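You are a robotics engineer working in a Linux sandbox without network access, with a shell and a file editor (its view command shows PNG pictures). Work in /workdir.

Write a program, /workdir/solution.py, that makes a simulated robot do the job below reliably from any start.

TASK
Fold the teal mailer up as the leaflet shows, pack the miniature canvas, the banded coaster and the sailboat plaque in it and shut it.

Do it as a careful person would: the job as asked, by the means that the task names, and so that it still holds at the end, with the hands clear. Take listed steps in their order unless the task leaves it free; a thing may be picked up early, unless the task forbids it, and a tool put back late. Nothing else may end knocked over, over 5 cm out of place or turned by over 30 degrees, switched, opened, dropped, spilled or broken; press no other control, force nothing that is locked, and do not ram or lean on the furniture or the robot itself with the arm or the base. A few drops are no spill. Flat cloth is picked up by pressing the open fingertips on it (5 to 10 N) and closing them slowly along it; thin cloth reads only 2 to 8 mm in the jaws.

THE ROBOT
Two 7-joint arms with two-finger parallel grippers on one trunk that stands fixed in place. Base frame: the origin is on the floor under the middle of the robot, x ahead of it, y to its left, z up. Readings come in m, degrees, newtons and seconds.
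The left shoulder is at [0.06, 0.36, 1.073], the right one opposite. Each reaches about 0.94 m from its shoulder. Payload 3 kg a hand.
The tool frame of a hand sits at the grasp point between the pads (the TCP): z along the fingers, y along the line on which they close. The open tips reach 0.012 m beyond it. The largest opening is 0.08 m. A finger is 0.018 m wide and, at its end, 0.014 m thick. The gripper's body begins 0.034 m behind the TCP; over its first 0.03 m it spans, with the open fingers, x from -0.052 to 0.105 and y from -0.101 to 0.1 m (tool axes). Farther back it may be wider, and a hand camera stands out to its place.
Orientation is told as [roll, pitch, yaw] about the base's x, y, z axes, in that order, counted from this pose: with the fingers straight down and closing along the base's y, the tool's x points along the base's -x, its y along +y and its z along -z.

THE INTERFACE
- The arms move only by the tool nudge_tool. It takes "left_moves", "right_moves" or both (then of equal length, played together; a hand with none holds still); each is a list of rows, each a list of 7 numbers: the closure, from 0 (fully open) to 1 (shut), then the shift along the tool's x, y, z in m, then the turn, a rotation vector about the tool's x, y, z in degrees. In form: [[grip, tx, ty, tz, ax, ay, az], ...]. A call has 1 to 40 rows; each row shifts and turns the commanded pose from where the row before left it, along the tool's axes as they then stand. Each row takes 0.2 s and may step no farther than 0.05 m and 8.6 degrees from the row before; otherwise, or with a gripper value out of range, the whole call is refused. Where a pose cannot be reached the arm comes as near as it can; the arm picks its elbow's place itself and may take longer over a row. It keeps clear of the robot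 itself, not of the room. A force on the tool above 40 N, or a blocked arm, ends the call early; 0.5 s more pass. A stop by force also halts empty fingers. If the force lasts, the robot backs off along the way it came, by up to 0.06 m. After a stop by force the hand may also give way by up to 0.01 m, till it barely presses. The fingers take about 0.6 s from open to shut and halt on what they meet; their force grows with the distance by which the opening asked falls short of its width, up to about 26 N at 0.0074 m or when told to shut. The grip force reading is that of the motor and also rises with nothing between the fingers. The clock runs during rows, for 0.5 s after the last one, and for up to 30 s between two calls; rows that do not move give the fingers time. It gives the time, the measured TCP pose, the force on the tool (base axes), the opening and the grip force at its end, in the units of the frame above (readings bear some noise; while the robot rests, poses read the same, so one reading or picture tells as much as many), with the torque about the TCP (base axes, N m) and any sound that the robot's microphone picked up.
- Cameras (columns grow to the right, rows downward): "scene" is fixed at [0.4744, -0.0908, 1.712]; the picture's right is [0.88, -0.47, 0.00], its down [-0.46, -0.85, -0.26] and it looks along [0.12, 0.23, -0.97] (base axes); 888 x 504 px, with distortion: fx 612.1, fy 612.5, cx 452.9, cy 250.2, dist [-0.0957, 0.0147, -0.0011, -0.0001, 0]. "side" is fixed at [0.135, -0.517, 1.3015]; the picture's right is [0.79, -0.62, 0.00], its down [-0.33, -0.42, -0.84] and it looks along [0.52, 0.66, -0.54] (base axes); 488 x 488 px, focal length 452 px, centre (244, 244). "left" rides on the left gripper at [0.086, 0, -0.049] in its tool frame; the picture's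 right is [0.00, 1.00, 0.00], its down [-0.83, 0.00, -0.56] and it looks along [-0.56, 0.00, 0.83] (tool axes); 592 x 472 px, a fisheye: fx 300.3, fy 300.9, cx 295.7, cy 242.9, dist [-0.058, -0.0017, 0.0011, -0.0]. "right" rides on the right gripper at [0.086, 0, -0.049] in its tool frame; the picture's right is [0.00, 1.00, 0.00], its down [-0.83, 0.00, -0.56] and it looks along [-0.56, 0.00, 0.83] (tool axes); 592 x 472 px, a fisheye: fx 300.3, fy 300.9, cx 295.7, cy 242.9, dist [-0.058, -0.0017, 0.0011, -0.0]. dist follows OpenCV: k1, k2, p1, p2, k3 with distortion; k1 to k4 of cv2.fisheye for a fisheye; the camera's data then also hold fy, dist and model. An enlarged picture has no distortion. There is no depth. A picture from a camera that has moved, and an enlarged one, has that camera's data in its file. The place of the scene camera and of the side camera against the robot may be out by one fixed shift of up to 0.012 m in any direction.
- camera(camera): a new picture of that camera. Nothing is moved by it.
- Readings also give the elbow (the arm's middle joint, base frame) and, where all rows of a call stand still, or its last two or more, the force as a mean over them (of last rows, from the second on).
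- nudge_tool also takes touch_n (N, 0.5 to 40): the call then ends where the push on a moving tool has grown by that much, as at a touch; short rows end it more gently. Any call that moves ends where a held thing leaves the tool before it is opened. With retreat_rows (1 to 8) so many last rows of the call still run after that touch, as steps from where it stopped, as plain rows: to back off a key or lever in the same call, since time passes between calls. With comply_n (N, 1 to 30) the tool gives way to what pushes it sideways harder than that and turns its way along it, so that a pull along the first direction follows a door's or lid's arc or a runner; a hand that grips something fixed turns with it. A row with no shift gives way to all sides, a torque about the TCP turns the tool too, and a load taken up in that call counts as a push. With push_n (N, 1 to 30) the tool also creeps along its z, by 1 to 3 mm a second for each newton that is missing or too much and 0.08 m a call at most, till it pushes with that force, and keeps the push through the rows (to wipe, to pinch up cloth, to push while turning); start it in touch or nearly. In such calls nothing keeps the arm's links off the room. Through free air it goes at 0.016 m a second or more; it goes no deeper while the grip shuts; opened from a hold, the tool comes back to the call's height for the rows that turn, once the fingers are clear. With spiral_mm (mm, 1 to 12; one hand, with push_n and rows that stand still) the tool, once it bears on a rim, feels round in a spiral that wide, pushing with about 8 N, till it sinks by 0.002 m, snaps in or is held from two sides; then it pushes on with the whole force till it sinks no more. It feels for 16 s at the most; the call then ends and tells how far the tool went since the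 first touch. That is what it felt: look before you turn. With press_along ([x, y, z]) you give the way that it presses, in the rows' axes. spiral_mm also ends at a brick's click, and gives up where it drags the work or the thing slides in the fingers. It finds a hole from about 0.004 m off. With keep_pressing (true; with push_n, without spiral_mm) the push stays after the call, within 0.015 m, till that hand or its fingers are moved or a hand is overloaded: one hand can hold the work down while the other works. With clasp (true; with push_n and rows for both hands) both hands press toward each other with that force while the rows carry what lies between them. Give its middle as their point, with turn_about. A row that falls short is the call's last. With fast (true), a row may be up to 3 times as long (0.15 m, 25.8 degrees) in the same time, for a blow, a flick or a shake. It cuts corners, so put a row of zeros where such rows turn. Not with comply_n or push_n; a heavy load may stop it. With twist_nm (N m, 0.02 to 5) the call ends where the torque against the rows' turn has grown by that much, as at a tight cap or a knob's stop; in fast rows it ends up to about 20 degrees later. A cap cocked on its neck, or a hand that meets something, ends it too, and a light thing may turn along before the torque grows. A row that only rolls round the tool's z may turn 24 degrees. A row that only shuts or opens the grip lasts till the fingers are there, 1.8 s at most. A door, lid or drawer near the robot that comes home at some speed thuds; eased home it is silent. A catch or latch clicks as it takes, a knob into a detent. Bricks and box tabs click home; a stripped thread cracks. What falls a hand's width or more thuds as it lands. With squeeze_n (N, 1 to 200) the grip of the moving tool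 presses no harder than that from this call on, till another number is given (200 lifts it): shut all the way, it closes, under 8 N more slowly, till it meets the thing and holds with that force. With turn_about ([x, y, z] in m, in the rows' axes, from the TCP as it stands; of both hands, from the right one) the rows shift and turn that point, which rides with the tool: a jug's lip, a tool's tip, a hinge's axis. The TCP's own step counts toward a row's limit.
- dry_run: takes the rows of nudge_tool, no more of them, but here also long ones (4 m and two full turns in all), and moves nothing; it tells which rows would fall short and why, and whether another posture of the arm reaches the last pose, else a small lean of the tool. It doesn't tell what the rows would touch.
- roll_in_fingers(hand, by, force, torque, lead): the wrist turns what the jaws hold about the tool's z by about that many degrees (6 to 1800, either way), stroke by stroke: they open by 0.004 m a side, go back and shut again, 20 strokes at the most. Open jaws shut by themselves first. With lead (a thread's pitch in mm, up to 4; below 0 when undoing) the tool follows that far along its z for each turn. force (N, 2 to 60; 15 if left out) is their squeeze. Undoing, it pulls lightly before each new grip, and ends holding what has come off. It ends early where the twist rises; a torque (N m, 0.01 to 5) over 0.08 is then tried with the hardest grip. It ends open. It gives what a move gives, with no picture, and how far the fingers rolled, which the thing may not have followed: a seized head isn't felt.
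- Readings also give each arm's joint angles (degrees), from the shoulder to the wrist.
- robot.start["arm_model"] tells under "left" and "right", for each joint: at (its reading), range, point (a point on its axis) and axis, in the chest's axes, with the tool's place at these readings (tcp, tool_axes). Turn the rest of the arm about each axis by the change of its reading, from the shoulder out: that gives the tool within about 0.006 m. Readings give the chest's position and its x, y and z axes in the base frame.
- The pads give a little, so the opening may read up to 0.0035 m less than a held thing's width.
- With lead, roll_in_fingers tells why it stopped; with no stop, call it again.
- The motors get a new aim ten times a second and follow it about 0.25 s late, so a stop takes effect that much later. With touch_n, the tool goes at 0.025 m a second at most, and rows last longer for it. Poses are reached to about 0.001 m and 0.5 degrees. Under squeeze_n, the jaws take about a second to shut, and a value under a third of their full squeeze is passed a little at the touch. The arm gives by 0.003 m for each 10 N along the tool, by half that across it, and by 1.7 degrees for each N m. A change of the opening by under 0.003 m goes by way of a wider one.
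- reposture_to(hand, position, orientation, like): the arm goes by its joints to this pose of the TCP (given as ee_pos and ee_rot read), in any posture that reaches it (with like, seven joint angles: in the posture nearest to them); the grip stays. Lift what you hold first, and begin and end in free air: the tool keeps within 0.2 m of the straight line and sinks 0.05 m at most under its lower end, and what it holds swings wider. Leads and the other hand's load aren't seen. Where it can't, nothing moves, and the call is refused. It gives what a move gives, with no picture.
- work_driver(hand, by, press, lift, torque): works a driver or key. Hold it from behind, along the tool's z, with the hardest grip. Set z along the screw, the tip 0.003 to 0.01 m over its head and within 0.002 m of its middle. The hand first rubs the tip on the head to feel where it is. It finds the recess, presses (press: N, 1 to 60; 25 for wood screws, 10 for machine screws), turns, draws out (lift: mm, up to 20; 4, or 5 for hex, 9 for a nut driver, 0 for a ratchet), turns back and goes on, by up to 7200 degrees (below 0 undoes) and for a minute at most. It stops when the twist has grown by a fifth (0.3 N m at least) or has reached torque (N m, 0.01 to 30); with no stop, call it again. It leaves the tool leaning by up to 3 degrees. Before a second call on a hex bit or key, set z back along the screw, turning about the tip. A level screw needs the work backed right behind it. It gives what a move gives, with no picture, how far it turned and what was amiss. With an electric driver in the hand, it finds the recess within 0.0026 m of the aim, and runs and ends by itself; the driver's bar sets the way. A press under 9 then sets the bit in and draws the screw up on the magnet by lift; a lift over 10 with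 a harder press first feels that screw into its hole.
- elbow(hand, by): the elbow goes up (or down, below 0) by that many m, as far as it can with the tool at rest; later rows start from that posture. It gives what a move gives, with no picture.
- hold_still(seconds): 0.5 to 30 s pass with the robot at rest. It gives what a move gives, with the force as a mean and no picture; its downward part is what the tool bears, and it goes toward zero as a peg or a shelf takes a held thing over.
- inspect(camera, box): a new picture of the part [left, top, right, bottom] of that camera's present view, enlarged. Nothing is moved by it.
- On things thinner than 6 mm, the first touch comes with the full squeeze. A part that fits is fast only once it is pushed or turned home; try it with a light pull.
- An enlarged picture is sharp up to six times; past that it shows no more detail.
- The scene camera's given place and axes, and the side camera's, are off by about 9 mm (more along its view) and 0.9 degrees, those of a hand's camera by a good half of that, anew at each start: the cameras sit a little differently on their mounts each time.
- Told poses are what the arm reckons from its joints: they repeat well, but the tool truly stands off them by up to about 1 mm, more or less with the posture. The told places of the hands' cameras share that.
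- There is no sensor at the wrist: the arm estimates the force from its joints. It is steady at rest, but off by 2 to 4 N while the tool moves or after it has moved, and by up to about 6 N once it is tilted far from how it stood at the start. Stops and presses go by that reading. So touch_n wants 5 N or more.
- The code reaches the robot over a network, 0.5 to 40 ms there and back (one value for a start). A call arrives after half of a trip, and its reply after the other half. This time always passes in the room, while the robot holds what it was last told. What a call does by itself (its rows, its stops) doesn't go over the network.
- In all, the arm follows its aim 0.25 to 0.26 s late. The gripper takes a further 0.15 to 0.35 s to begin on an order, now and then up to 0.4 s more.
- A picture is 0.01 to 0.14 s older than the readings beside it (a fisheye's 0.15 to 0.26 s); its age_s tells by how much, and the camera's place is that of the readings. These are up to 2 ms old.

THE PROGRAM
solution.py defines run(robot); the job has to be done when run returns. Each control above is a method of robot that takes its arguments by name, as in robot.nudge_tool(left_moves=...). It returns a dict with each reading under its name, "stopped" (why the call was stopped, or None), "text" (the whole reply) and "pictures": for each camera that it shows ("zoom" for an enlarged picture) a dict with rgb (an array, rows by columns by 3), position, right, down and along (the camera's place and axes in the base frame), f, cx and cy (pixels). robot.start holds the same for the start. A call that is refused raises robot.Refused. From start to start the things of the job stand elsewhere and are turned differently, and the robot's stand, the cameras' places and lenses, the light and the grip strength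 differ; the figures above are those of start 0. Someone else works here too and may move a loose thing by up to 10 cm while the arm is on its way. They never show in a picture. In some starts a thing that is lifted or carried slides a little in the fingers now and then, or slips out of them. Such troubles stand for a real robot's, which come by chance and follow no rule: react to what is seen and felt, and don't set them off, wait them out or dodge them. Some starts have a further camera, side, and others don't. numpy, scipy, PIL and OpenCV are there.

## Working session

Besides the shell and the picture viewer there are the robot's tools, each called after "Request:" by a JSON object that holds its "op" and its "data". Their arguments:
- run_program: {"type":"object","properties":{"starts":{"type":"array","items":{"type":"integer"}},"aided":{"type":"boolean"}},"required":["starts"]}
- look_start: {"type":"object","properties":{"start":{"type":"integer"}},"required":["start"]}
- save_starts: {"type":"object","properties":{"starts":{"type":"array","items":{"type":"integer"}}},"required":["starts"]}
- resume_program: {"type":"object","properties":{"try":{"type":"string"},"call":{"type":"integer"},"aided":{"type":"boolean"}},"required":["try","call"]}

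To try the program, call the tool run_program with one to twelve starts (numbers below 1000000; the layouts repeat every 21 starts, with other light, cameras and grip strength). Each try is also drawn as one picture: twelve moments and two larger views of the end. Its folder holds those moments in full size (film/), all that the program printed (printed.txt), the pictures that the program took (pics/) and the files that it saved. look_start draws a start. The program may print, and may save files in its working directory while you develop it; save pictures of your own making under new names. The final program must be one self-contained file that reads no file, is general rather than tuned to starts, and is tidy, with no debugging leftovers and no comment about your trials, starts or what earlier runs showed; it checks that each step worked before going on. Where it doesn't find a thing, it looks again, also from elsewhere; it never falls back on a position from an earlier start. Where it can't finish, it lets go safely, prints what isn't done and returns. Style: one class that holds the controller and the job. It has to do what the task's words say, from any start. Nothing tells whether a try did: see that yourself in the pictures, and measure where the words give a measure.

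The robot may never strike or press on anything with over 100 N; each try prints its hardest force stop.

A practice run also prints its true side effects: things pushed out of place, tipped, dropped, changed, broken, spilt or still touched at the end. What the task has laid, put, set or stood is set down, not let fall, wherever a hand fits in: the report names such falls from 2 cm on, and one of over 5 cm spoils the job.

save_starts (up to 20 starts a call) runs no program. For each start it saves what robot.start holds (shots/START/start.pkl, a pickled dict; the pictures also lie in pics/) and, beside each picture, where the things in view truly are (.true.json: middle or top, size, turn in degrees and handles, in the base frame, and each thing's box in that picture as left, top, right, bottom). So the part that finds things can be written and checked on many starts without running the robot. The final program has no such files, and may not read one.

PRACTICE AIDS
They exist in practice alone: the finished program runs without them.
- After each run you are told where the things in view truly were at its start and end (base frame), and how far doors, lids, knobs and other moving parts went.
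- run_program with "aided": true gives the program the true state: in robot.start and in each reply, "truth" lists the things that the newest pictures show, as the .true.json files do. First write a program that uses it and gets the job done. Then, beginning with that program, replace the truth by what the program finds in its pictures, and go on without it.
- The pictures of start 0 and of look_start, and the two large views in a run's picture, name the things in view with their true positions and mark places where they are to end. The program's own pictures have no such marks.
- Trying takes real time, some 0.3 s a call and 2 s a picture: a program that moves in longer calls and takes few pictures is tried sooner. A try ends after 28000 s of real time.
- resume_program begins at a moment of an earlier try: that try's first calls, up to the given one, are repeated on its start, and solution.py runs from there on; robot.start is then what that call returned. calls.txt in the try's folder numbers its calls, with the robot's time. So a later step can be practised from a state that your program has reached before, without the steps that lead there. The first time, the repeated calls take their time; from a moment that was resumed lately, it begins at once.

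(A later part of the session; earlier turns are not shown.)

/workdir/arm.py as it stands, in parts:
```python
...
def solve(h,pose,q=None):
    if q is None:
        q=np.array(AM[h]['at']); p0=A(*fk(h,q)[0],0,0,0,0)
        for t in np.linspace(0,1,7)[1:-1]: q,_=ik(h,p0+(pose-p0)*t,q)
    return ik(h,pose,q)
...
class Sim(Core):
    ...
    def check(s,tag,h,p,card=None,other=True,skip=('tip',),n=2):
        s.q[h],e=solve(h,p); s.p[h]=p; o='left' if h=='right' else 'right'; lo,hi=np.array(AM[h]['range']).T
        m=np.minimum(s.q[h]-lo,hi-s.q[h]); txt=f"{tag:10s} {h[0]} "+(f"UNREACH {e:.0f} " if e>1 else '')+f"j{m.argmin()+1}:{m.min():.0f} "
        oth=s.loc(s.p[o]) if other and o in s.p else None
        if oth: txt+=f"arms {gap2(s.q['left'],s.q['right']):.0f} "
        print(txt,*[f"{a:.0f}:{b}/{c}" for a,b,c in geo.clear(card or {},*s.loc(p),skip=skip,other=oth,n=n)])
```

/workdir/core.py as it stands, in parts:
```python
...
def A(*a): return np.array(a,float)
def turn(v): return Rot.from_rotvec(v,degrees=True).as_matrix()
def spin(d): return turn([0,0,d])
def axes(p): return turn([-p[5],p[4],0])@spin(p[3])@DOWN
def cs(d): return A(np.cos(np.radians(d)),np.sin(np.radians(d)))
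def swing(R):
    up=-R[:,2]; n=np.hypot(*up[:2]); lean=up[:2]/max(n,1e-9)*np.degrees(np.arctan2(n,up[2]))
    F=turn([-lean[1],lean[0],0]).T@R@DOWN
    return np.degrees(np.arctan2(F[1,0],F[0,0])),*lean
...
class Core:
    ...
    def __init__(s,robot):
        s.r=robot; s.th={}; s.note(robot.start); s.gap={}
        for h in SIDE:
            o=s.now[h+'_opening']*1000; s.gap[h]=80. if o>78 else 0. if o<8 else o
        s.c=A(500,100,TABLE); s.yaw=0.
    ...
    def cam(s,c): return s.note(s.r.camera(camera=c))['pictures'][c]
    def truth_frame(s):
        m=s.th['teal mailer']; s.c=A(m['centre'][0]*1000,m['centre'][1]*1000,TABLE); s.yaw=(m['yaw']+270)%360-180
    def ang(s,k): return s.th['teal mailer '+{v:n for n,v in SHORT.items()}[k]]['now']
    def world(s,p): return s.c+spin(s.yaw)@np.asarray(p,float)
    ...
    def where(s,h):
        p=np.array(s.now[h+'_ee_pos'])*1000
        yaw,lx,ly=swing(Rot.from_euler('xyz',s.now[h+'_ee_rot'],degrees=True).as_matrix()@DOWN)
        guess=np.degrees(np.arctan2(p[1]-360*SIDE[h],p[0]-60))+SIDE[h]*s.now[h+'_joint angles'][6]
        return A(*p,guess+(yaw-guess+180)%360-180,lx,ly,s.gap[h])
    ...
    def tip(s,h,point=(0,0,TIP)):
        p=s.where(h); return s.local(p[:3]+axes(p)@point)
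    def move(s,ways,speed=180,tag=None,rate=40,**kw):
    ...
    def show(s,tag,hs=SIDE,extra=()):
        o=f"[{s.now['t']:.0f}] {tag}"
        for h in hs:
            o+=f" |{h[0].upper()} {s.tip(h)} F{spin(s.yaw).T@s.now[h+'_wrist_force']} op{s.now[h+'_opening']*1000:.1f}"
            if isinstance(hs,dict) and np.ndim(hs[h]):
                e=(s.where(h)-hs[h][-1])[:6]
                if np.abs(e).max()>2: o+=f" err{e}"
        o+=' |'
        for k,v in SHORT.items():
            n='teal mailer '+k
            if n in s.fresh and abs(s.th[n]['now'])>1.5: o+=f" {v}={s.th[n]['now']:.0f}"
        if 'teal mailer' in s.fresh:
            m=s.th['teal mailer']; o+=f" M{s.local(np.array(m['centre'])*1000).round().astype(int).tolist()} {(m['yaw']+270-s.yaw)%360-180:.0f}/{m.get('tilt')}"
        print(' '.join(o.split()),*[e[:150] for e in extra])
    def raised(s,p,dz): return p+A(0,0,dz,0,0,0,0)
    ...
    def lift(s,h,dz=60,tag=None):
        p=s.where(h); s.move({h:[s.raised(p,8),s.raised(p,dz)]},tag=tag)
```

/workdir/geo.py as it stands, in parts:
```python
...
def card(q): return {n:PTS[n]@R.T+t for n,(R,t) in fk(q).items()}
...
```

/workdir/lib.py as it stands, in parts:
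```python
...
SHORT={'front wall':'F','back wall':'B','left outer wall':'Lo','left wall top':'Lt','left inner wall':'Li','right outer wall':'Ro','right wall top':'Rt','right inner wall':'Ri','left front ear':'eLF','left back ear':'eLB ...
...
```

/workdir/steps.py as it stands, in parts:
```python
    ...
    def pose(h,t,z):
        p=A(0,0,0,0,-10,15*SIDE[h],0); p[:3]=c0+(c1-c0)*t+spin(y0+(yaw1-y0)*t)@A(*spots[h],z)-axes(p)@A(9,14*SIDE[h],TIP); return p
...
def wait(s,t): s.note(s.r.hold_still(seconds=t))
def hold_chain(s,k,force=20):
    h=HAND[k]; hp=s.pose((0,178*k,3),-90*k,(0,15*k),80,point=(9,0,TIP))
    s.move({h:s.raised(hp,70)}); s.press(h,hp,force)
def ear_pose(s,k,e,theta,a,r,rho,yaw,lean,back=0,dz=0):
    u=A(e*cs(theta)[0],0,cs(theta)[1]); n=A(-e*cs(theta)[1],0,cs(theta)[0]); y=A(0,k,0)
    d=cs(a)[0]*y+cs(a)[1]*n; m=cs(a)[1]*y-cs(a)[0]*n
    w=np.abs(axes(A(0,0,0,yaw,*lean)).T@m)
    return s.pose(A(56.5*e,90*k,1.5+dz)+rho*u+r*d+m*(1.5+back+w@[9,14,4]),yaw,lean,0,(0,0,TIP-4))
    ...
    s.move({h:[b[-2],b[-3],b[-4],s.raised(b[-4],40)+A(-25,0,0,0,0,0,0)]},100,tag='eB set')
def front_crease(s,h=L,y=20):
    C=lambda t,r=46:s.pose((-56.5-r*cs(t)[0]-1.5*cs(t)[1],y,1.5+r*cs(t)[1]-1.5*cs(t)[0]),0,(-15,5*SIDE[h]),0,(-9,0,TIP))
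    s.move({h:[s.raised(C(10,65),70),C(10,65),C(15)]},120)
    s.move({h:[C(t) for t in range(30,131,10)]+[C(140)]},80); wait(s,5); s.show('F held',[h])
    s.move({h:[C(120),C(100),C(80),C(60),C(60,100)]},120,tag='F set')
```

```bash
cd /workdir; python - <<'E'
t=open('steps.py').read(); a=t.index('def ear_pose'); b=t.index('def front_crease')
t=t[:a]+t[b:]+'''def ear_pose(s,k,e,theta,a,r,rho,yaw,lean,gap=0,back=0,out=0):
    u=A(e*cs(theta)[0],0,cs(theta)[1]); n=A(-e*cs(theta)[1],0,cs(theta)[0]); y=A(0,k,0)
    d=cs(a)[0]*y+cs(a)[1]*n; m=cs(a)[1]*y-cs(a)[0]*n
    w=np.abs(axes(A(0,0,0,yaw,*lean)).T@m)
    return s.pose(A(56.5*e,90*k,1.5)+rho*u+r*d+m*(1.5+back+w@[9,7 if gap else 14,4]),yaw,lean,gap,(0,k*(gap/2+7) if gap else 0,TIP-4+out))
def front_ear_way(s,k,theta=80):
    E=lambda a,r,**kw:ear_pose(s,k,-1,theta,a,r,32,0,(0,12*k),**kw)
    return [E(0,38,back=12,out=60),E(0,38,back=12)],[E(a,38-a*.04) for a in (0,25,50,75,100,118)]
def back_ear_way(s,k,theta=72):
    E=lambda a,yaw,lx,ly,**kw:ear_pose(s,k,1,theta,a,42-a*.06,37,yaw*k,(lx,ly*k),60,**kw)
    return [E(0,-72,-7,30,back=9,out=60),E(0,-72,-7,30,back=9)],[E(*v) for v in ((0,-72,-7,30),(25,-65,-7,32),(50,-50,-10,32),(75,-42,-8,28),(100,-30,-10,22),(118,-24,-12,18))]
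def ears(s,k):
    h=HAND[k]
    a,b=back_ear_way(s,k,s.ang('B')); s.move({h:a},tag='behind'); s.move({h:b},60); wait(s,3); s.show('eB held',[h]); s.cam('side')
    p=b[2]; s.move({h:[b[-2],b[-3],p,p-np.r_[axes(p)[:,2]*60,0,0,0,0]]},100,tag='eB set')
    s.cam('scene'); s.truth_frame()
    a,b=front_ear_way(s,k,s.ang('F')); s.move({h:a}); s.move({h:b},60); wait(s,3); s.show('eF held',[h])
    s.move({h:[b[-2],b[-3],b[-4],s.raised(b[-4],60)]},100,tag='eF set')
def grip_front(s,k,lean=0,gap=0,r=42,roll=0):
    p=s.pose((-56.5+r*cs(lean)[1],55*k,1.5+r*cs(lean)[0]),-90*k,(lean,18*k),gap,(0,0,0))
    if roll:
        Q=spin(s.yaw)@turn([-roll*k,0,0])@spin(-s.yaw); o=s.world((0,93*k,0)); y,lx,ly=swing(Q@axes(p))
        p=A(*(o+Q@(p[:3]-o)),p[3]+(y-p[3]+180)%360-180,lx,ly,gap)
    return p
def side_poses(s,k):
    F=lambda y,z,lean,gap,edge=14:s.pose((0,y*k,z),0,(0,lean*k),gap,(0,-k*(gap/2+edge),TIP))
    return dict(near=[F(240,90,30,0),F(235,45,30,0)],under=[F(201,45,30,0)],curl=[F(180,62,28,0),F(160,82,20,0),F(142,92,10,0)],
      over=[F(102,99,10,80),F(80,93,6,80),F(62,83,3,80),F(46,66,0,80),F(46,52,0,80)],
      fork=[F(61,50,0,65,0),F(62,46,0,50,0),F(64,38,0,36,0),F(70,27,0,28,0),F(78,24,0,19,0)],shut=[s.pose((0,90*k,24),0,(0,0),0)])
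'''
open('steps.py','w').write(t)
E
cat > t.py <<'E'
from arm import *
from steps import *
s=Sim((530,140))
for k in (1,-1):
  h=HAND[k]; S=h[0].upper(); s.p={}
  s.check('hold',HAND[-k],s.pose((0,-178*k,3),90*k,(0,-15*k),80,point=(9,0,TIP)),{})
  q={'F':80,'B':72}
  a,b=back_ear_way(s,k)
  for p,t in zip(a+b,(0,0,0,25,50,75,100,118)): s.check(f'b{t}',h,p,dict(q,**{'e'+S+'B':t}),skip=(),n=4)
k=-1; q={'F':90,'B':72,'eLF':65,'eLB':65,'eRF':65,'eRB':65}
s.check('grip',L,grip_front(s,1),q,other=False); s.check('grip',L,grip_front(s,1,roll=12),q,other=False);s.check('grip',L,grip_front(s,1),q,other=False)
for n,w in side_poses(s,k).items():
  for p in w: s.check(n,R,p,q)
E
python t.py
```

```text
hold       r j6:46  18:neck+/Ri 18:neck-/Ri
b0         l j4:41 arms 272  28:tip+/wL 31:neck+/wL 36:small/wL 37:root+/wL
b0         l j4:45 arms 238  5:tip+/eLB 11:small/wL 12:neck+/eLB 14:body/eLF
b0         l j4:43 arms 236  -3:tip+/eLB 4:neck+/eLB 13:body/eLF 14:root+/eLB
b25        l j4:41 arms 238  -1:tip+/eLB 8:neck+/eLB 16:root+/eLB 20:cam/Li
b50        l j4:38 arms 223  1:tip+/eLB 11:neck+/eLB 19:root+/eLB 26:cam/eLF
b75        l j4:37 arms 190  1:tip+/eLB 13:neck+/eLB 17:cam/eLF 23:root+/eLB
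b100       l j4:37 arms 144  1:tip+/eLB 10:cam/eLF 13:neck+/eLB 24:root+/eLB
b118       l j4:36 arms 114  0:tip+/eLB 6:cam/eLF 13:neck+/eLB 24:root+/eLB
hold       l j4:36  18:neck+/Li 18:neck-/Li
b0         r j6:45 arms 215  28:tip-/wR 31:neck-/wR 36:small/wR 37:root-/wR
b0         r j6:38 arms 189  5:tip-/eRB 11:small/wR 12:neck-/eRB 14:body/eRF
b0         r j6:37 arms 187  -3:tip-/eRB 4:neck-/eRB 13:body/eRF 14:root-/eRB
b25        r j6:37 arms 181  -1:tip-/eRB 8:neck-/eRB 16:root-/eRB 20:cam/Ri
b50        r j6:30 arms 166  1:tip-/eRB 11:neck-/eRB 19:root-/eRB 26:cam/eRF
b75        r j6:36 arms 158  0:tip-/eRB 13:neck-/eRB 17:cam/eRF 23:root-/eRB
b100       r j6:37 arms 153  0:tip-/eRB 10:cam/eRF 13:neck-/eRB 24:root-/eRB
b118       r j6:39 arms 137  0:tip-/eRB 6:cam/eRF 13:neck-/eRB 24:root-/eRB
grip       l j4:29  2:root+/F 2:root-/F
grip       l j4:31  4:root+/F 4:root-/F
grip       l j4:29  2:root+/F 2:root-/F
near       r j4:41 arms 206  73:body/table 89:neck-/table
near       r j4:44 arms 196  28:body/table 44:neck-/table
under      r j4:46 arms 164  28:body/table 44:neck-/table
curl       r j4:46 arms 140  49:body/table 59:neck-/Ri
curl       r j4:46 arms 116  63:small/wR 67:neck+/eRB
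curl       r j4:50 arms 98  51:small/wR 62:neck+/eRB
over       r j4:50 arms 98  51:small/wR 61:neck+/eRB
over       r j4:54 arms 76  48:small/wR 59:neck+/eRF
over       r j4:58 arms 56  45:small/wR 48:body/other small
over       r j4:62 arms 35  27:body/other small 41:small/wR
over       r j4:62 arms 34  26:body/other small 36:small/wR
fork       r j4:63 arms 28  21:body/other small 27:neck-/eRB
fork       r j2:62 arms 22  17:neck-/eRB 18:body/other small
fork       r j2:61 arms 18  10:neck-/eRF 18:body/other small
fork       r j2:60 arms 21  1:neck-/eRF 12:root-/eRF
fork       r j2:60 arms 25  -2:neck-/eRF 9:root-/eRF
shut       r j2:60 arms 27  1:neck-/eRF 9:root-/eRF
```

```bash
cd /workdir; sed -i 's/(lean,18\*k),gap,(0,0,0))/(lean,22*k),gap,(0,0,0))/; s/def grip_front(s,k,lean=0,gap=0,r=42/def grip_front(s,k,lean=0,gap=0,r=45/' steps.py
cat >> steps.py <<'E'
def side(s,k):
    h,o=HAND[k],HAND[-k]; W=side_poses(s,k); f=s.ang('F')-90
    s.move({o:[grip_front(s,-k,f,50,110),grip_front(s,-k,f,50)],h:[W['near'][0]]*2}); s.move({o:grip_front(s,-k,f)},tag='pinch')
    s.move({o:[grip_front(s,-k),grip_front(s,-k,roll=13)]},60,tag='rolled'); s.cam('side')
    s.move({h:W['near'][1:]+W['under']},80,tag='under')
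    s.move({o:grip_front(s,-k),h:W['curl'][0]},50,tag='level'); s.cam('side')
    for n in ('curl','over','fork','shut'):
        for p in W[n]:
            s.move({h:[p,p]},50,tag=n)
        s.cam('side')
    s.move({h:s.where(h)+A(0,0,0,0,0,0,30)},tag='open'); s.lift(h,70,'up'); s.cam('side'); s.show('end')
E
cat > solution.py <<'E'
import sys; sys.path.insert(0,'/workdir')
from steps import *
@guarded
def run(s):
    s.cam('scene'); s.truth_frame()
    s.move({L:s.pose((-60,150,110),-30,(0,20),60)})
    ears(s,1)
    s.move({L:s.pose((-20,178,110),-90,(0,15),80)}); hold_chain(s,1); s.lift(R,90)
    s.cam('scene'); s.truth_frame()
    ears(s,-1); s.lift(L,100); s.cam('scene'); s.truth_frame()
    side(s,-1)
E
```

```text
(no output)
```

Request:
{"op": "resume_program", "data": {"try": "030_start8", "call": 71, "aided": true}}

```text
start 8: the program ran to its end; ended at 204 s after 59 calls; force stops 0; side effects: mailer front is still touched; picture: runs/031_start8/film.png
truly, at the start (base frame, m): teal mailer middle [0.504, 0.18, 0.741], turned -89.0 degrees; miniature canvas middle [0.714, -0.089, 0.748], turned -118.0 degrees; teal mailer inside top [0.508, 0.181, 0.743], turned -89.0 degrees; banded coaster middle [0.514, -0.156, 0.748], turned 57.0 degrees; sailboat plaque middle [0.439, -0.141, 0.749], turned -77.0 degrees; teal mailer left back ear middle [0.586, 0.297, 0.741], turned to 0.0 degrees (shut 90.0, open 0.0); teal mailer left lid wing middle [0.672, 0.286, 0.741], turned to 0.0 degrees (shut 90.0, open 0.0); teal mailer back wall middle [0.589, 0.182, 0.741], turned to -0.0 degrees (shut 90.0, open 0.0); teal mailer left outer wall middle [0.502, 0.303, 0.741], turned to -0.0 degrees (shut 90.0, open 0.0); teal mailer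 lid middle [0.673, 0.183, 0.741], turned to -0.0 degrees (shut 90.0, open 0.0); teal mailer left wall top middle [0.501, 0.335, 0.741], turned to 0.0 degrees (shut 90.0, open 0.0); teal mailer left inner wall middle [0.501, 0.367, 0.741], turned to 0.0 degrees (shut 90.0, open 0.0); holed disc middle [0.635, 0.459, 0.75], turned -90.0 degrees; teal mailer tuck flap middle [0.753, 0.184, 0.741], turned to -0.0 degrees (shut 90.0, open 0.0); teal mailer right inner wall middle [0.507, -0.006, 0.741], turned to 0.0 degrees (shut 90.0, open 0.0); teal mailer left front ear middle [0.418, 0.294, 0.741], turned to -0.0 degrees (shut 90.0, open 0.0)
truly, at the end (base frame, m): teal mailer middle [0.539, 0.142, 0.742], turned -91.0 degrees; miniature canvas middle [0.714, -0.089, 0.748], turned -118.0 degrees; teal mailer inside top [0.543, 0.142, 0.743], turned -91.0 degrees; banded coaster middle [0.514, -0.156, 0.748], turned 57.0 degrees; sailboat plaque middle [0.439, -0.141, 0.749], turned -77.0 degrees; teal mailer left front ear middle [0.508, 0.24, 0.769], turned to 71.5 degrees (shut 90.0, open 0.0); teal mailer front wall middle [0.483, 0.143, 0.77], turned to 90.2 degrees (shut 90.0, open 0.0); teal mailer right lid wing middle [0.613, 0.037, 0.853], turned to 0.6 degrees (shut 90.0, open 0.0); teal mailer right back ear middle [0.579, 0.041, 0.774], turned to 66.5 degrees (shut 90.0, open 0.0); teal mailer right front ear middle [0.504, 0.042, 0.769], turned to 65.4 degrees (shut 90.0, open 0.0); teal mailer left outer wall middle [0.542, 0.264, 0.742], turned to 0.1 degrees (shut 90.0, open 0.0); teal mailer left back ear middle [0.582, 0.24, 0.774], turned to 68.3 degrees (shut 90.0, open 0.0); teal mailer right outer wall middle [0.537, 0.019, 0.742], turned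 to 0.1 degrees (shut 90.0, open 0.0); teal mailer lid middle [0.615, 0.141, 0.852], turned to 9.9 degrees (shut 90.0, open 0.0); teal mailer right wall top middle [0.537, -0.013, 0.743], turned to 18.1 degrees (shut 90.0, open 0.0); teal mailer left wall top middle [0.542, 0.297, 0.742], turned to 0.0 degrees (shut 90.0, open 0.0)
truly, parts that move: teal mailer left back ear turns from 90 (shut) to 0 (open) degrees: 0 at the start, 0 to 121.7 on the way, 68.3 at the end; teal mailer left lid wing turns from 90 (shut) to 0 (open) degrees: 0 at the start, 0 to 0.2 on the way, -0 at the end; teal mailer back wall turns from 90 (shut) to 0 (open) degrees: -0 at the start, -0 to 77.7 on the way, 75.6 at the end; teal mailer left outer wall turns from 90 (shut) to 0 (open) degrees: -0 at the start, -1.7 to 11.9 on the way, 0.1 at the end; teal mailer lid turns from 90 (shut) to 0 (open) degrees: -0 at the start, -0 to 9.9 on the way, 9.9 at the end; teal mailer left wall top turns from 90 (shut) to 0 (open) degrees: 0 at the start, -0.6 to 0.1 on the way, 0 at the end; teal mailer left inner wall turns from 90 (shut) to 0 (open) degrees: 0 at the start, 0 to 0.7 on the way, 0.4 at the end; teal mailer tuck flap turns from 90 (shut) to 0 (open) degrees: -0 at the start, -0 to -0 on the way, -0 at the end
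RF=69 M[1, 2, 2] 1/0
[181] rolled |L [-56.3 59.8 44.2] F[ 0.1 -0.3 3.3] op2.8 | F=89 B=75 Lo=12 eLF=72 eLB=68 eRF=69 M[0, 5, 21] 0/12
[183] under |R [ 0.3 -213.7 37. ] F[-1.1 -1.8 1.5] op0.0 | F=89 B=75 Lo=12 eLF=72 eLB=68 eRF=69 eRB=66 M[0, 5, 20] 0/12
[184] level |L [-55.9 51.2 36.2] F[0.6 0.1 4.1] op2.8 |R [ -0.7 -192.3 55.3] F[ 0.3 -1.9 -2.7] op0.0 | F=88 B=76 Ro=13 Rt=29 Ri=14 eLF=72 eLB=68 eRF=69 eRB=66 M[2, 2, 3] 0/1
[185] curl |R [ -0. -192. 55.4] F[ 0.7 0.7 -1.5] op0.0 | F=88 Ro=14 Rt=30 Ri=14 eLF=72 eLB=68 eRF=70 eRB=66 M[2, 2, 2] 0/0
[187] curl |R [ 0.3 -173. 77.8] F[-1.6 -1.8 -0.9] op0.0 | F=90 Rt=18 eLF=72 eLB=68 eRF=69 eRB=66 M[0, 2, 2] 0/0
[188] curl |R [ 0.2 -155.9 89.2] F[ 1.2 -0.5 1.3] op0.0 | F=90 Rt=18 eLF=72 eLB=68 eRF=69 eRB=66 M[0, 2, 1] 0/0
[189] over |R [ 0.2 -155.3 89.9] F[-0.6 -0.2 1.4] op79.4 | F=90 Rt=18 eLF=72 eLB=68 eRF=69 eRB=66 M[0, 2, 2] 0/0
[190] over |R [ -0. -133.9 87.5] F[ 1.5 -1.1 0.7] op79.4 | F=90 Rt=18 eLF=72 eLB=68 eRF=69 eRB=66 M[0, 2, 2] 0/0
[191] over |R [ -0. -116. 80.] F[0.6 0. 1. ] op79.4 | F=90 Rt=18 eLF=72 eLB=68 eRF=69 eRB=66 M[0, 2, 2] 0/0
[193] over |R [ -0.4 -99.9 65.7] F[ 1. -0.1 0.4] op79.4 | F=90 Rt=18 eLF=72 eLB=68 eRF=69 eRB=66 M[0, 2, 2] 0/0
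[194] over |R [ 0.7 -99.9 52.1] F[ 0.1 -1.3 0.6] op79.4 | F=90 B=76 Rt=18 eLF=72 eLB=68 eRF=69 eRB=66 M[0, 2, 2] 0/0
[195] fork |R [ -0.9 -93.7 50.2] F[-0.1 -1. 1.4] op65.4 | F=90 B=76 Rt=18 eLF=72 eLB=68 eRF=69 eRB=66 M[0, 2, 2] 0/0
[197] fork |R [ 0.5 -87.1 45.6] F[-0.1 -0.2 2.1] op50.5 | F=90 B=76 Rt=18 eLF=72 eLB=68 eRF=69 eRB=66 M[0, 2, 2] 0/0
[198] fork |R [ 1. -81. 40.9] F[-0.3 -2.2 3.9] op36.6 err[ 0.9 1. 2.9 0.6 -0.2 -0.1] | F=91 B=76 Rt=18 eLF=72 eLB=68 eRF=72 eRB=66 M[-1, 2, 1] 0/0
[199] fork |R [ -0.8 -84.5 24.7] F[ 1.7 -0.1 2. ] op27.6 err[-0.8 -0.5 -2.3 -0.3 0. 0.1] | F=91 B=76 Rt=18 eLF=72 eLB=68 eRF=69 eRB=66 M[-2, 2, 1] 0/0
[200] fork |R [ -0.5 -87.4 23.6] F[-0.9 0.4 0.9] op18.6 | F=90 B=76 Rt=18 eLF=72 eLB=68 eRF=66 eRB=66 M[-1, 2, 1] 0/0
[202] shut |R [ 0.3 -89.8 24.4] F[-0.4 1. -0.2] op0.0 | F=90 B=76 Rt=18 eLF=72 eLB=68 eRF=65 eRB=66 M[-1, 2, 1] 0/0
[203] open |R [ 0.2 -89.8 24.4] F[-1.1 0.8 0.2] op30.1 | F=90 B=76 Rt=18 eLF=72 eLB=68 eRF=65 eRB=66 M[-1, 2, 2] 0/0
[204] up |R [ -0.2 -89.9 94.9] F[1.1 0.3 0.3] op30.1 | F=90 Rt=18 eLF=72 eLB=68 eRF=65 eRB=66 lid=10 M[-1, 2, 2] 0/0
[204] end |L [-56.7 50.4 35.2] F[-0.2 -0.3 3.8] op2.8 |R [ -0.2 -89.9 94.9] F[1.1 0.3 0.3] op30.1 | F=90 Rt=18 eLF=72 eLB=68 eRF=65 eRB=66 lid=10 M[-1, 2, 2] 0/0
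```

```bash
cd /workdir; head -12 runs/031_start8/printed.txt | cut -c1-200; grep -n camera runs/031_start8/calls.txt | tail -14 | tr '\n' ';'
python - <<'E'
t=open('/workdir/steps.py').read()
a=t.index('    return dict(near'); b=t.index('      fork=')
t=t[:a]+'''    return dict(near=[F(240,90,30,0),F(232,42,30,0)],under=[F(201,42,30,0)],curl=[F(187,46,30,0),F(168,57,30,0),F(146,67,28,0)],
      over=[F(124,79,28,50),F(105,84,22,50),F(86,84,16,50),F(68,81,10,50),F(54,74,5,50),F(48,58,0,50)],
'''+t[b:]
t=t.replace("fork=[F(61,50,0,65,0),F(62,46,0,50,0),F(64,38,0,36,0)","fork=[F(62,48,0,42,0),F(64,38,0,34,0)").replace('roll=13','roll=11')
t=t.replace("        for p in W[n]:\n","        for p in W[n][n=='curl':]:\n")
open('/workdir/steps.py','w').write(t)
t=open('/workdir/core.py').read()
t=t.replace("            if n in s.fresh and abs(s.th[n]['now'])>1.5: o+=f\" {v}={s.th[n]['now']:.0f}\"","            if n in s.fresh and abs(s.th[n]['now']-s.told.get(v,0))>1.5: s.told[v]=s.th[n]['now']; o+=f\" {v}={s.th[n]['now']:.0f}\"").replace("s.r=robot; s.th={};","s.r=robot; s.told={}; s.th={};")
t=t.replace("{s.tip(h)} F{spin(s.yaw).T@s.now[h+'_wrist_force']}","{s.tip(h).round().astype(int)} F{(spin(s.yaw).T@s.now[h+'_wrist_force']).round().astype(int)}")
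open('/workdir/core.py','w').write(t)
E
cat > solution.py <<'E'
import sys; sys.path.insert(0,'/workdir')
from steps import *
@guarded
def run(s):
    s.cam('scene'); s.truth_frame()
    side(s,-1)
E
```

```text
[123] behind |L [ 51. 119.1 29.1] F[ 0.9 -1.4 -0.4] op59.8 | M[0, 0, 2] 1/0
[130] eB held |L [16.6 51.3 52. ] F[-0.6 2.1 -1.8] op59.8 | F=79 B=75 eLB=122 lid=9 M[-1, 0, 2] 1/0
[132] eB set |L [ 7.1 131.8 96.8] F[ 0.7 -1.6 0.1] op59.8 | eLB=68 M[-1, 0, 2] 1/0
[140] eF held |L [-25.3 90.4 36.2] F[0.5 1.3 0.5] op0.0 | F=83 Lo=-2 eLF=128 eLB=68 M[6, -1, 3] -2/1
[142] eF set |L [-47.8 125.8 92.3] F[-0.6 -0.2 -1. ] op0.0 | eLF=72 eLB=68 M[5, -1, 2] -2/0
[156] behind |R [ 50.6 -119. 31. ] F[-1.2 -0.7 1.1] op60.1 | eLF=72 eLB=68 M[0, 0, 2] 0/0
[162] eB held |R [ 15.5 -51.6 49.4] F[ 0. -3.2 0. ] op60.1 | F=74 B=77 eLF=72 eLB=68 eRB=119 lid=9 M[0, 0, 2] 0/0
[164] eB set |R [ 5. -130.8 98.1] F[-0.8 1. -0.1] op60.1 | eLF=72 eLB=68 eRB=67 M[0, 0, 2] 0/0
[173] eF held |R [-27.7 -91.2 39.6] F[ 0.5 -1.7 -0.2] op0.0 | F=84 Lo=2 eLF=72 eLB=68 eRF=123 eRB=67 M[2, 0, 5] 1/2
[175] eF set |R [ -50.4 -125.9 92.9] F[-0.4 1.3 -0.3] op0.0 | eLF=72 eLB=68 eRF=69 eRB=67 M[2, -1, 2] 1/0
[180] pinch |L [-59.3 49.8 35.4] F[ 0.4 0. -1.6] op2.8 | F=85 B=75 eLF=71 eLB=68 eRF=69 M[1, 2, 2] 1/0
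[181] rolled |L [-56.3 59.8 44.2] F[ 0.1 -0.3 3.3] op2.8 | F=89 B=75 Lo=12 eLF=72 eLB=68 eRF=69 M[0, 5, 21] 0/12
72:72 119.5 s camera;77:77 129.9 s camera;79:79 132.1 s camera;90:90 154.1 s camera;94:94 162.1 s camera;96:96 164.3 s camera;102:102 175.9 s camera;106:106 181.1 s camera;109:109 184.0 s camera;113:113 187.9 s camera;119:119 193.9 s camera;125:125 200.3 s camera;127:127 201.7 s camera;130:130 204.0 s camera;
```

Request:
{"op": "resume_program", "data": {"try": "031_start8", "call": 102, "aided": true}}

```text
start 8: the program crashed; ended at 176 s after 1 calls; force stops 0; side effects: none; picture: runs/032_start8/film.png
truly, at the start (base frame, m): teal mailer middle [0.504, 0.18, 0.741], turned -89.0 degrees; miniature canvas middle [0.714, -0.089, 0.748], turned -118.0 degrees; teal mailer inside top [0.508, 0.181, 0.743], turned -89.0 degrees; banded coaster middle [0.514, -0.156, 0.748], turned 57.0 degrees; sailboat plaque middle [0.439, -0.141, 0.749], turned -77.0 degrees; teal mailer left back ear middle [0.586, 0.297, 0.741], turned to 0.0 degrees (shut 90.0, open 0.0); teal mailer left lid wing middle [0.672, 0.286, 0.741], turned to 0.0 degrees (shut 90.0, open 0.0); teal mailer back wall middle [0.589, 0.182, 0.741], turned to -0.0 degrees (shut 90.0, open 0.0); teal mailer left outer wall middle [0.502, 0.303, 0.741], turned to -0.0 degrees (shut 90.0, open 0.0); teal mailer lid middle [0.673, 0.183, 0.741], turned to -0.0 degrees (shut 90.0, open 0.0); teal mailer left wall top middle [0.501, 0.335, 0.741], turned to 0.0 degrees (shut 90.0, open 0.0); teal mailer left inner wall middle [0.501, 0.367, 0.741], turned to 0.0 degrees (shut 90.0, open 0.0); holed disc middle [0.635, 0.459, 0.75], turned -90.0 degrees; teal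 mailer tuck flap middle [0.753, 0.184, 0.741], turned to -0.0 degrees (shut 90.0, open 0.0); teal mailer right inner wall middle [0.507, -0.006, 0.741], turned to 0.0 degrees (shut 90.0, open 0.0); teal mailer left front ear middle [0.418, 0.294, 0.741], turned to -0.0 degrees (shut 90.0, open 0.0)
truly, at the end (base frame, m): teal mailer middle [0.54, 0.14, 0.742], turned -91.0 degrees; miniature canvas middle [0.714, -0.089, 0.748], turned -118.0 degrees; teal mailer inside top [0.544, 0.14, 0.743], turned -91.0 degrees; banded coaster middle [0.514, -0.156, 0.748], turned 57.0 degrees; sailboat plaque middle [0.439, -0.141, 0.749], turned -77.0 degrees; teal mailer right front ear middle [0.496, 0.042, 0.774], turned to 68.7 degrees (shut 90.0, open 0.0); teal mailer left inner wall middle [0.544, 0.327, 0.741], turned to 0.4 degrees (shut 90.0, open 0.0); teal mailer left wall top middle [0.543, 0.295, 0.742], turned to -0.5 degrees (shut 90.0, open 0.0); teal mailer left front ear middle [0.501, 0.239, 0.775], turned to 71.5 degrees (shut 90.0, open 0.0); teal mailer left lid wing middle [0.617, 0.242, 0.853], turned to -0.0 degrees (shut 90.0, open 0.0); teal mailer left back ear middle [0.583, 0.238, 0.774], turned to 68.4 degrees (shut 90.0, open 0.0); teal mailer right outer wall middle [0.538, 0.018, 0.742], turned to 0.1 degrees (shut 90.0, open 0.0); teal mailer left outer wall middle [0.542, 0.263, 0.742], turned to 0.0 degrees (shut 90.0, open 0.0); teal mailer right wall top middle [0.537, -0.015, 0.742], turned to -0.4 degrees (shut 90.0, open 0.0); teal mailer right back ear middle [0.579, 0.04, 0.774], turned to 66.7 degrees (shut 90.0, open 0.0); teal mailer right inner wall middle [0.537, -0.046, 0.742], turned to 0.3 degrees (shut 90.0, open 0.0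)
truly, parts that move: teal mailer left back ear turns from 90 (shut) to 0 (open) degrees: 0 at the start, 0 to 121.7 on the way, 68.4 at the end; teal mailer left lid wing turns from 90 (shut) to 0 (open) degrees: 0 at the start, 0 to 0.2 on the way, -0 at the end; teal mailer back wall turns from 90 (shut) to 0 (open) degrees: -0 at the start, -0 to 77.7 on the way, 77.1 at the end; teal mailer left outer wall turns from 90 (shut) to 0 (open) degrees: -0 at the start, -1.7 to 2.2 on the way, 0 at the end; teal mailer lid turns from 90 (shut) to 0 (open) degrees: -0 at the start, -0 to 9.4 on the way, 9.4 at the end; teal mailer left wall top turns from 90 (shut) to 0 (open) degrees: 0 at the start, -0.6 to 0.1 on the way, -0.5 at the end; teal mailer left inner wall turns from 90 (shut) to 0 (open) degrees: 0 at the start, 0 to 0.7 on the way, 0.4 at the end; teal mailer tuck flap turns from 90 (shut) to 0 (open) degrees: -0 at the start, -0 to -0 on the way, -0 at the end
Traceback (most recent call last):
  File "/workdir/core.py", line 21, in run
    try: f(s)
         ~^^^
  File "solution.py", line 6, in run
    side(s,-1)
    ~~~~^^^^^^
  File "/workdir/steps.py", line 68, in side
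    h,o=HAND[k],HAND[-k]; W=side_poses(s,k); f=s.ang('F')-90
                                               ~~~~~^^^^^
  File "/workdir/core.py", line 39, in ang
    def ang(s,k): return s.th['teal mailer '+{v:n for n,v in SHORT.items()}[k]]['now']
                         ~~~~^^^^^^^^^^^^^^^^^^^^^^^^^^^^^^^^^^^^^^^^^^^^^^^^^^
KeyError: 'teal mailer front wall'
```

```bash
cd /workdir; python - <<'E'
t=open('core.py').read()
t=t.replace("return s.th['teal mailer '+{v:n for n,v in SHORT.items()}[k]]['now']","return s.th.get('teal mailer '+{v:n for n,v in SHORT.items()}[k],{'now':75})['now']")
open('core.py','w').write(t)
E
```

```text
(no output)
```

Request:
{"op": "resume_program", "data": {"try": "031_start8", "call": 102, "aided": true}}

```text
start 8: the program ran to its end; ended at 203 s after 28 calls; force stops 0; side effects: mailer front is still touched; picture: runs/033_start8/film.png
truly, at the start (base frame, m): teal mailer middle [0.504, 0.18, 0.741], turned -89.0 degrees; miniature canvas middle [0.714, -0.089, 0.748], turned -118.0 degrees; teal mailer inside top [0.508, 0.181, 0.743], turned -89.0 degrees; banded coaster middle [0.514, -0.156, 0.748], turned 57.0 degrees; sailboat plaque middle [0.439, -0.141, 0.749], turned -77.0 degrees; teal mailer left back ear middle [0.586, 0.297, 0.741], turned to 0.0 degrees (shut 90.0, open 0.0); teal mailer left lid wing middle [0.672, 0.286, 0.741], turned to 0.0 degrees (shut 90.0, open 0.0); teal mailer back wall middle [0.589, 0.182, 0.741], turned to -0.0 degrees (shut 90.0, open 0.0); teal mailer left outer wall middle [0.502, 0.303, 0.741], turned to -0.0 degrees (shut 90.0, open 0.0); teal mailer lid middle [0.673, 0.183, 0.741], turned to -0.0 degrees (shut 90.0, open 0.0); teal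 mailer left wall top middle [0.501, 0.335, 0.741], turned to 0.0 degrees (shut 90.0, open 0.0); teal mailer left inner wall middle [0.501, 0.367, 0.741], turned to 0.0 degrees (shut 90.0, open 0.0); holed disc middle [0.635, 0.459, 0.75], turned -90.0 degrees; teal mailer tuck flap middle [0.753, 0.184, 0.741], turned to -0.0 degrees (shut 90.0, open 0.0); teal mailer right inner wall middle [0.507, -0.006, 0.741], turned to 0.0 degrees (shut 90.0, open 0.0); teal mailer left front ear middle [0.418, 0.294, 0.741], turned to -0.0 degrees (shut 90.0, open 0.0)
truly, at the end (base frame, m): teal mailer middle [0.539, 0.141, 0.742], turned -91.0 degrees; miniature canvas middle [0.714, -0.089, 0.748], turned -118.0 degrees; teal mailer inside top [0.543, 0.141, 0.743], turned -91.0 degrees; banded coaster middle [0.514, -0.156, 0.748], turned 57.0 degrees; sailboat plaque middle [0.439, -0.141, 0.749], turned -77.0 degrees; teal mailer left front ear middle [0.508, 0.24, 0.769], turned to 71.5 degrees (shut 90.0, open 0.0); teal mailer front wall middle [0.483, 0.142, 0.77], turned to 90.0 degrees (shut 90.0, open 0.0); teal mailer right lid wing middle [0.612, 0.037, 0.854], turned to 0.6 degrees (shut 90.0, open 0.0); teal mailer right back ear middle [0.578, 0.041, 0.774], turned to 66.6 degrees (shut 90.0, open 0.0); teal mailer right front ear middle [0.504, 0.043, 0.769], turned to 68.4 degrees (shut 90.0, open 0.0); teal mailer left outer wall middle [0.541, 0.264, 0.742], turned to 0.7 degrees (shut 90.0, open 0.0); teal mailer left back ear middle [0.582, 0.24, 0.774], turned to 68.3 degrees (shut 90.0, open 0.0); teal mailer right outer wall middle [0.537, 0.019, 0.742], turned to 0.5 degrees (shut 90.0, open 0.0); teal mailer right inner wall middle [0.536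, -0.036, 0.767], turned to 0.4 degrees (shut 90.0, open 0.0); teal mailer lid middle [0.614, 0.14, 0.853], turned to 9.8 degrees (shut 90.0, open 0.0); teal mailer right wall top middle [0.536, -0.013, 0.745], turned to 43.0 degrees (shut 90.0, open 0.0)
truly, parts that move: teal mailer left back ear turns from 90 (shut) to 0 (open) degrees: 0 at the start, 0 to 68.4 on the way, 68.3 at the end; teal mailer left lid wing turns from 90 (shut) to 0 (open) degrees: 0 at the start, 0 to 0 on the way, -0 at the end; teal mailer back wall turns from 90 (shut) to 0 (open) degrees: -0 at the start, -0 to 75.9 on the way, 75.9 at the end; teal mailer left outer wall turns from 90 (shut) to 0 (open) degrees: -0 at the start, -0 to 10.1 on the way, 0.7 at the end; teal mailer lid turns from 90 (shut) to 0 (open) degrees: -0 at the start, -0 to 9.8 on the way, 9.8 at the end; teal mailer left wall top turns from 90 (shut) to 0 (open) degrees: 0 at the start, -0.5 to 0 on the way, 0 at the end; teal mailer left inner wall turns from 90 (shut) to 0 (open) degrees: 0 at the start, 0 to 0.4 on the way, 0.4 at the end; teal mailer tuck flap turns from 90 (shut) to 0 (open) degrees: -0 at the start, -0 to -0 on the way, -0 at the end
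[180] pinch |L [-66 51 34] F[ 1 -1 -1] op2.8 | F=75 B=76 eLF=72 eLB=68 eRF=69 M[2, 4, 2] 3/0
[182] rolled |L [-56 57 43] F[ 0 -3 0] op2.8 | F=90 Lo=10 M[1, 3, 19] 0/10
[183] under |R [ 0 -214 34] F[ 0 -1 1] op0.0 | eRB=67 M[1, 3, 19] 0/10
[184] level |L [-56 51 36] F[-1 1 2] op2.8 |R [ 0 -199 39] F[-1 -1 1] op0.0 | Lo=1 Ro=13 Rt=18 Ri=13 M[1, 2, 2] 0/0
[186] curl |R [ 1 -180 51] F[ 0 -4 0] op0.0 | Ro=11 Rt=43 M[1, 3, 2] 1/0
[187] curl |R [ 0 -158 60] F[ 1 -4 -2] op0.0 | F=88 Ro=14 Rt=67 M[1, 2, 2] 0/0
[188] over |R [ -1 -158 60] F[ 1 -1 1] op50.2 | F=90 Ro=2 Rt=54 Ri=2 M[0, 1, 1] 0/0
[189] over |R [ 0 -142 69] F[ 0 -1 0] op50.2 | Ro=8 Rt=62 Ri=4 M[0, 2, 1] 0/0
[191] over |R [ 0 -124 73] F[ 1 -2 1] op50.2 | Rt=77 Ri=7 M[0, 2, 2] 0/0
[192] over |R [ -1 -106 74] F[ 0 -1 1] op50.2 | Ro=3 Rt=87 M[0, 2, 2] 0/0
[193] over |R [ 0 -93 70] F[1 0 0] op50.2 | Ro=1 Rt=43 Ri=0 lid=10 M[-1, 1, 2] 0/0
[194] over |R [ 0 -87 58] F[ 1 -1 0] op50.2 | M[-1, 1, 2] 0/0
[195] fork |R [ -1 -83 48] F[ 0 -1 3] op42.2 | M[-1, 1, 2] 0/0
[196] fork |R [ 0 -80 38] F[ 1 -1 2] op34.1 | M[-1, 1, 2] 0/0
[198] fork |R [ 0 -85 27] F[0 0 1] op28.2 | eRF=71 M[-1, 1, 2] 0/0
[199] fork |R [ 0 -87 23] F[1 0 2] op19.2 | eRF=69 M[-1, 1, 2] 0/0
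[200] shut |R [ 0 -91 25] F[ 0 0 -1] op0.0 | eRF=77 M[-2, 1, 1] -1/0
[201] open |R [ 0 -91 25] F[-1 1 -1] op30.1 | eRF=69 M[-1, 1, 2] 0/0
[203] up |R [ 0 -91 95] F[0 1 1] op30.1 | M[-1, 1, 2] 0/0
[203] end |L [-57 51 36] F[1 0 3] op2.8 |R [ 0 -91 95] F[0 1 1] op30.1 | M[-1, 1, 1] 0/0
```

```bash
cd /workdir
python - <<'E'
t=open('/workdir/steps.py').read()
t=t[:t.index('def grip_front')]+'''def rolled(s,p,k,roll):
    """pose p carried along as side k of the tray is rolled up"""
    Q=spin(s.yaw)@turn([roll*k,0,0])@spin(-s.yaw); o=s.world((0,-93*k,0)); y,lx,ly=swing(Q@axes(p))
    return A(*(o+Q@(p[:3]-o)),p[3]+(y-p[3]+180)%360-180,lx,ly,p[6])
def grip_front(s,k,lean=0,gap=0,r=45):
    return s.pose((-56.5+r*cs(lean)[1],64*k,1.5+r*cs(lean)[0]),-90*k,(lean,17*k),gap,(0,0,0))
def side_poses(s,k):
    lead=lambda y,z,lean=65,gap=48:s.pose((0,y*k,z),0,(0,lean*k),gap,(0,-k*(gap/2+14),TIP))
    pad=lambda y,z,lean,gap=48:s.pose((0,y*k,z),0,(0,lean*k),gap,(0,k*gap/2,TIP))
    arc=lambda a:lead(151+53*cs(a)[0]+2*cs(a)[1],3+53*cs(a)[1])
    wall=lambda a,lean:pad(93.3+47*cs(a)[0]+1.5*cs(a)[1],1.5+47*cs(a)[1]-1.5*cs(a)[0],lean)
    return dict(near=[(lead(250,60),21),(lead(240,-12),21),(lead(203,-12),21)],
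      fold=[(arc(a),21) for a in (5,30,55,80,105)]+[(pad(146,-4,65),21)],
      lift=[(wall(15,64),21),(wall(32,60),18),(wall(50,52),12),(wall(70,44),4),(wall(88,35),0)],
      over=[(pad(95.5,47,20,44),0),(pad(95.5,43,5,40),0)],
      fork=[(pad(95.5,34,0,32),0),(pad(95.5,26,0,24),0),(pad(95.5,24,0,17),0)],shut=[(s.pose((0,90*k,24),0,(0,0),0),0)])
def side(s,k):
    h,o=HAND[k],HAND[-k]; W=side_poses(s,k); f=s.ang('F')-90; G=grip_front(s,-k)
    s.move({o:[grip_front(s,-k,f,50,110),grip_front(s,-k,f,50)],h:[s.raised(rolled(s,W['near'][0][0],k,21),20)]*2}); s.move({o:grip_front(s,-k,f)},tag='pinch')
    s.move({o:[G,rolled(s,G,k,21)]},60,tag='rolled')
    for n,w in W.items():
        for p,roll in w:
            p=rolled(s,p,k,roll); g=rolled(s,G,k,roll)
            s.move({h:[p,p],o:[g,g]},80); s.show(n,[h])
        s.cam('side')
    s.move({h:s.where(h)+A(0,0,0,0,0,0,30)},tag='open'); s.lift(h,70,'up'); s.cam('side'); s.show('end')
'''
open('/workdir/steps.py','w').write(t)
E
cat > t.py <<'E'
from arm import *
from steps import *
for k,c in ((-1,(540,140)),(1,(540,40))):
  s=Sim(c); q={'F':90,'B':72,'eLF':65,'eLB':65,'eRF':65,'eRB':65}
  for n,w in side_poses(s,k).items():
    for p,roll in w[::2]:
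      Q=turn([roll*k,0,0]); o=A(0,-93*k,0); C=[{a:(v-o)@Q.T+o for a,v in geo.card(q).items() if a[0] not in 'LR'}]
      s.q[HAND[-k]],e=solve(HAND[-k],rolled(s,grip_front(s,-k),k,roll)); s.p[HAND[-k]]=rolled(s,grip_front(s,-k),k,roll)
      s.check(n,HAND[k],rolled(s,p,k,roll),C)
  s.check('hold',HAND[-k],rolled(s,grip_front(s,-k),k,21),C,other=False,skip=('tip','neck','root'))
E
python t.py
```

```text
near       r j4:42 arms 335  116:body/table 135:neck-/table
near       r j4:47 arms 304  32:body/table 51:neck-/table
fold       r j4:46 arms 300  50:body/table 70:neck-/table
fold       r j4:47 arms 271  79:body/table 85:neck+/eRB
fold       r j4:52 arms 227  44:neck+/eRB 56:root+/eRB
lift       r j4:54 arms 196  27:neck+/eRB 38:root+/eRB
lift       r j4:56 arms 136  30:neck-/eRF 38:neck+/eRB
lift       r j6:52 arms 66  12:neck-/eRF 21:root-/eRB
over       r j6:53 arms 46  14:neck-/eRF 22:root-/eRB
fork       r j2:59 arms 24  6:neck-/eRF 16:root-/eRB
fork       r j2:59 arms 32  -2:neck-/eRF 9:root-/eRF
shut       r j2:59 arms 35  1:neck-/eRF 9:root-/eRF
hold       l j4:32  13:body/eLB 15:cam/table
near       l j4:38 arms 336  116:body/table 135:neck+/table
near       l j4:41 arms 308  32:body/table 51:neck+/table
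fold       l j4:40 arms 303  50:body/table 70:neck+/table
fold       l j4:39 arms 273  79:body/table 85:neck-/eLB
fold       l j4:40 arms 229  44:neck-/eLB 56:root-/eLB
lift       l j4:41 arms 197  27:neck-/eLB 38:root-/eLB
lift       l j4:42 arms 151  30:neck+/eLF 38:neck-/eLB
lift       l j4:44 arms 125  12:neck+/eLF 21:root+/eLB
over       l j4:43 arms 70  14:neck+/eLF 22:root+/eLB
fork       l j4:45 arms 49  6:neck+/eLF 16:root+/eLB
fork       l j4:45 arms 56  -2:neck+/eLF 9:root+/eLF
shut       l j4:45 arms 58  1:neck+/eLF 9:root+/eLF
hold       r j4:43  13:body/eRB 15:cam/table
```

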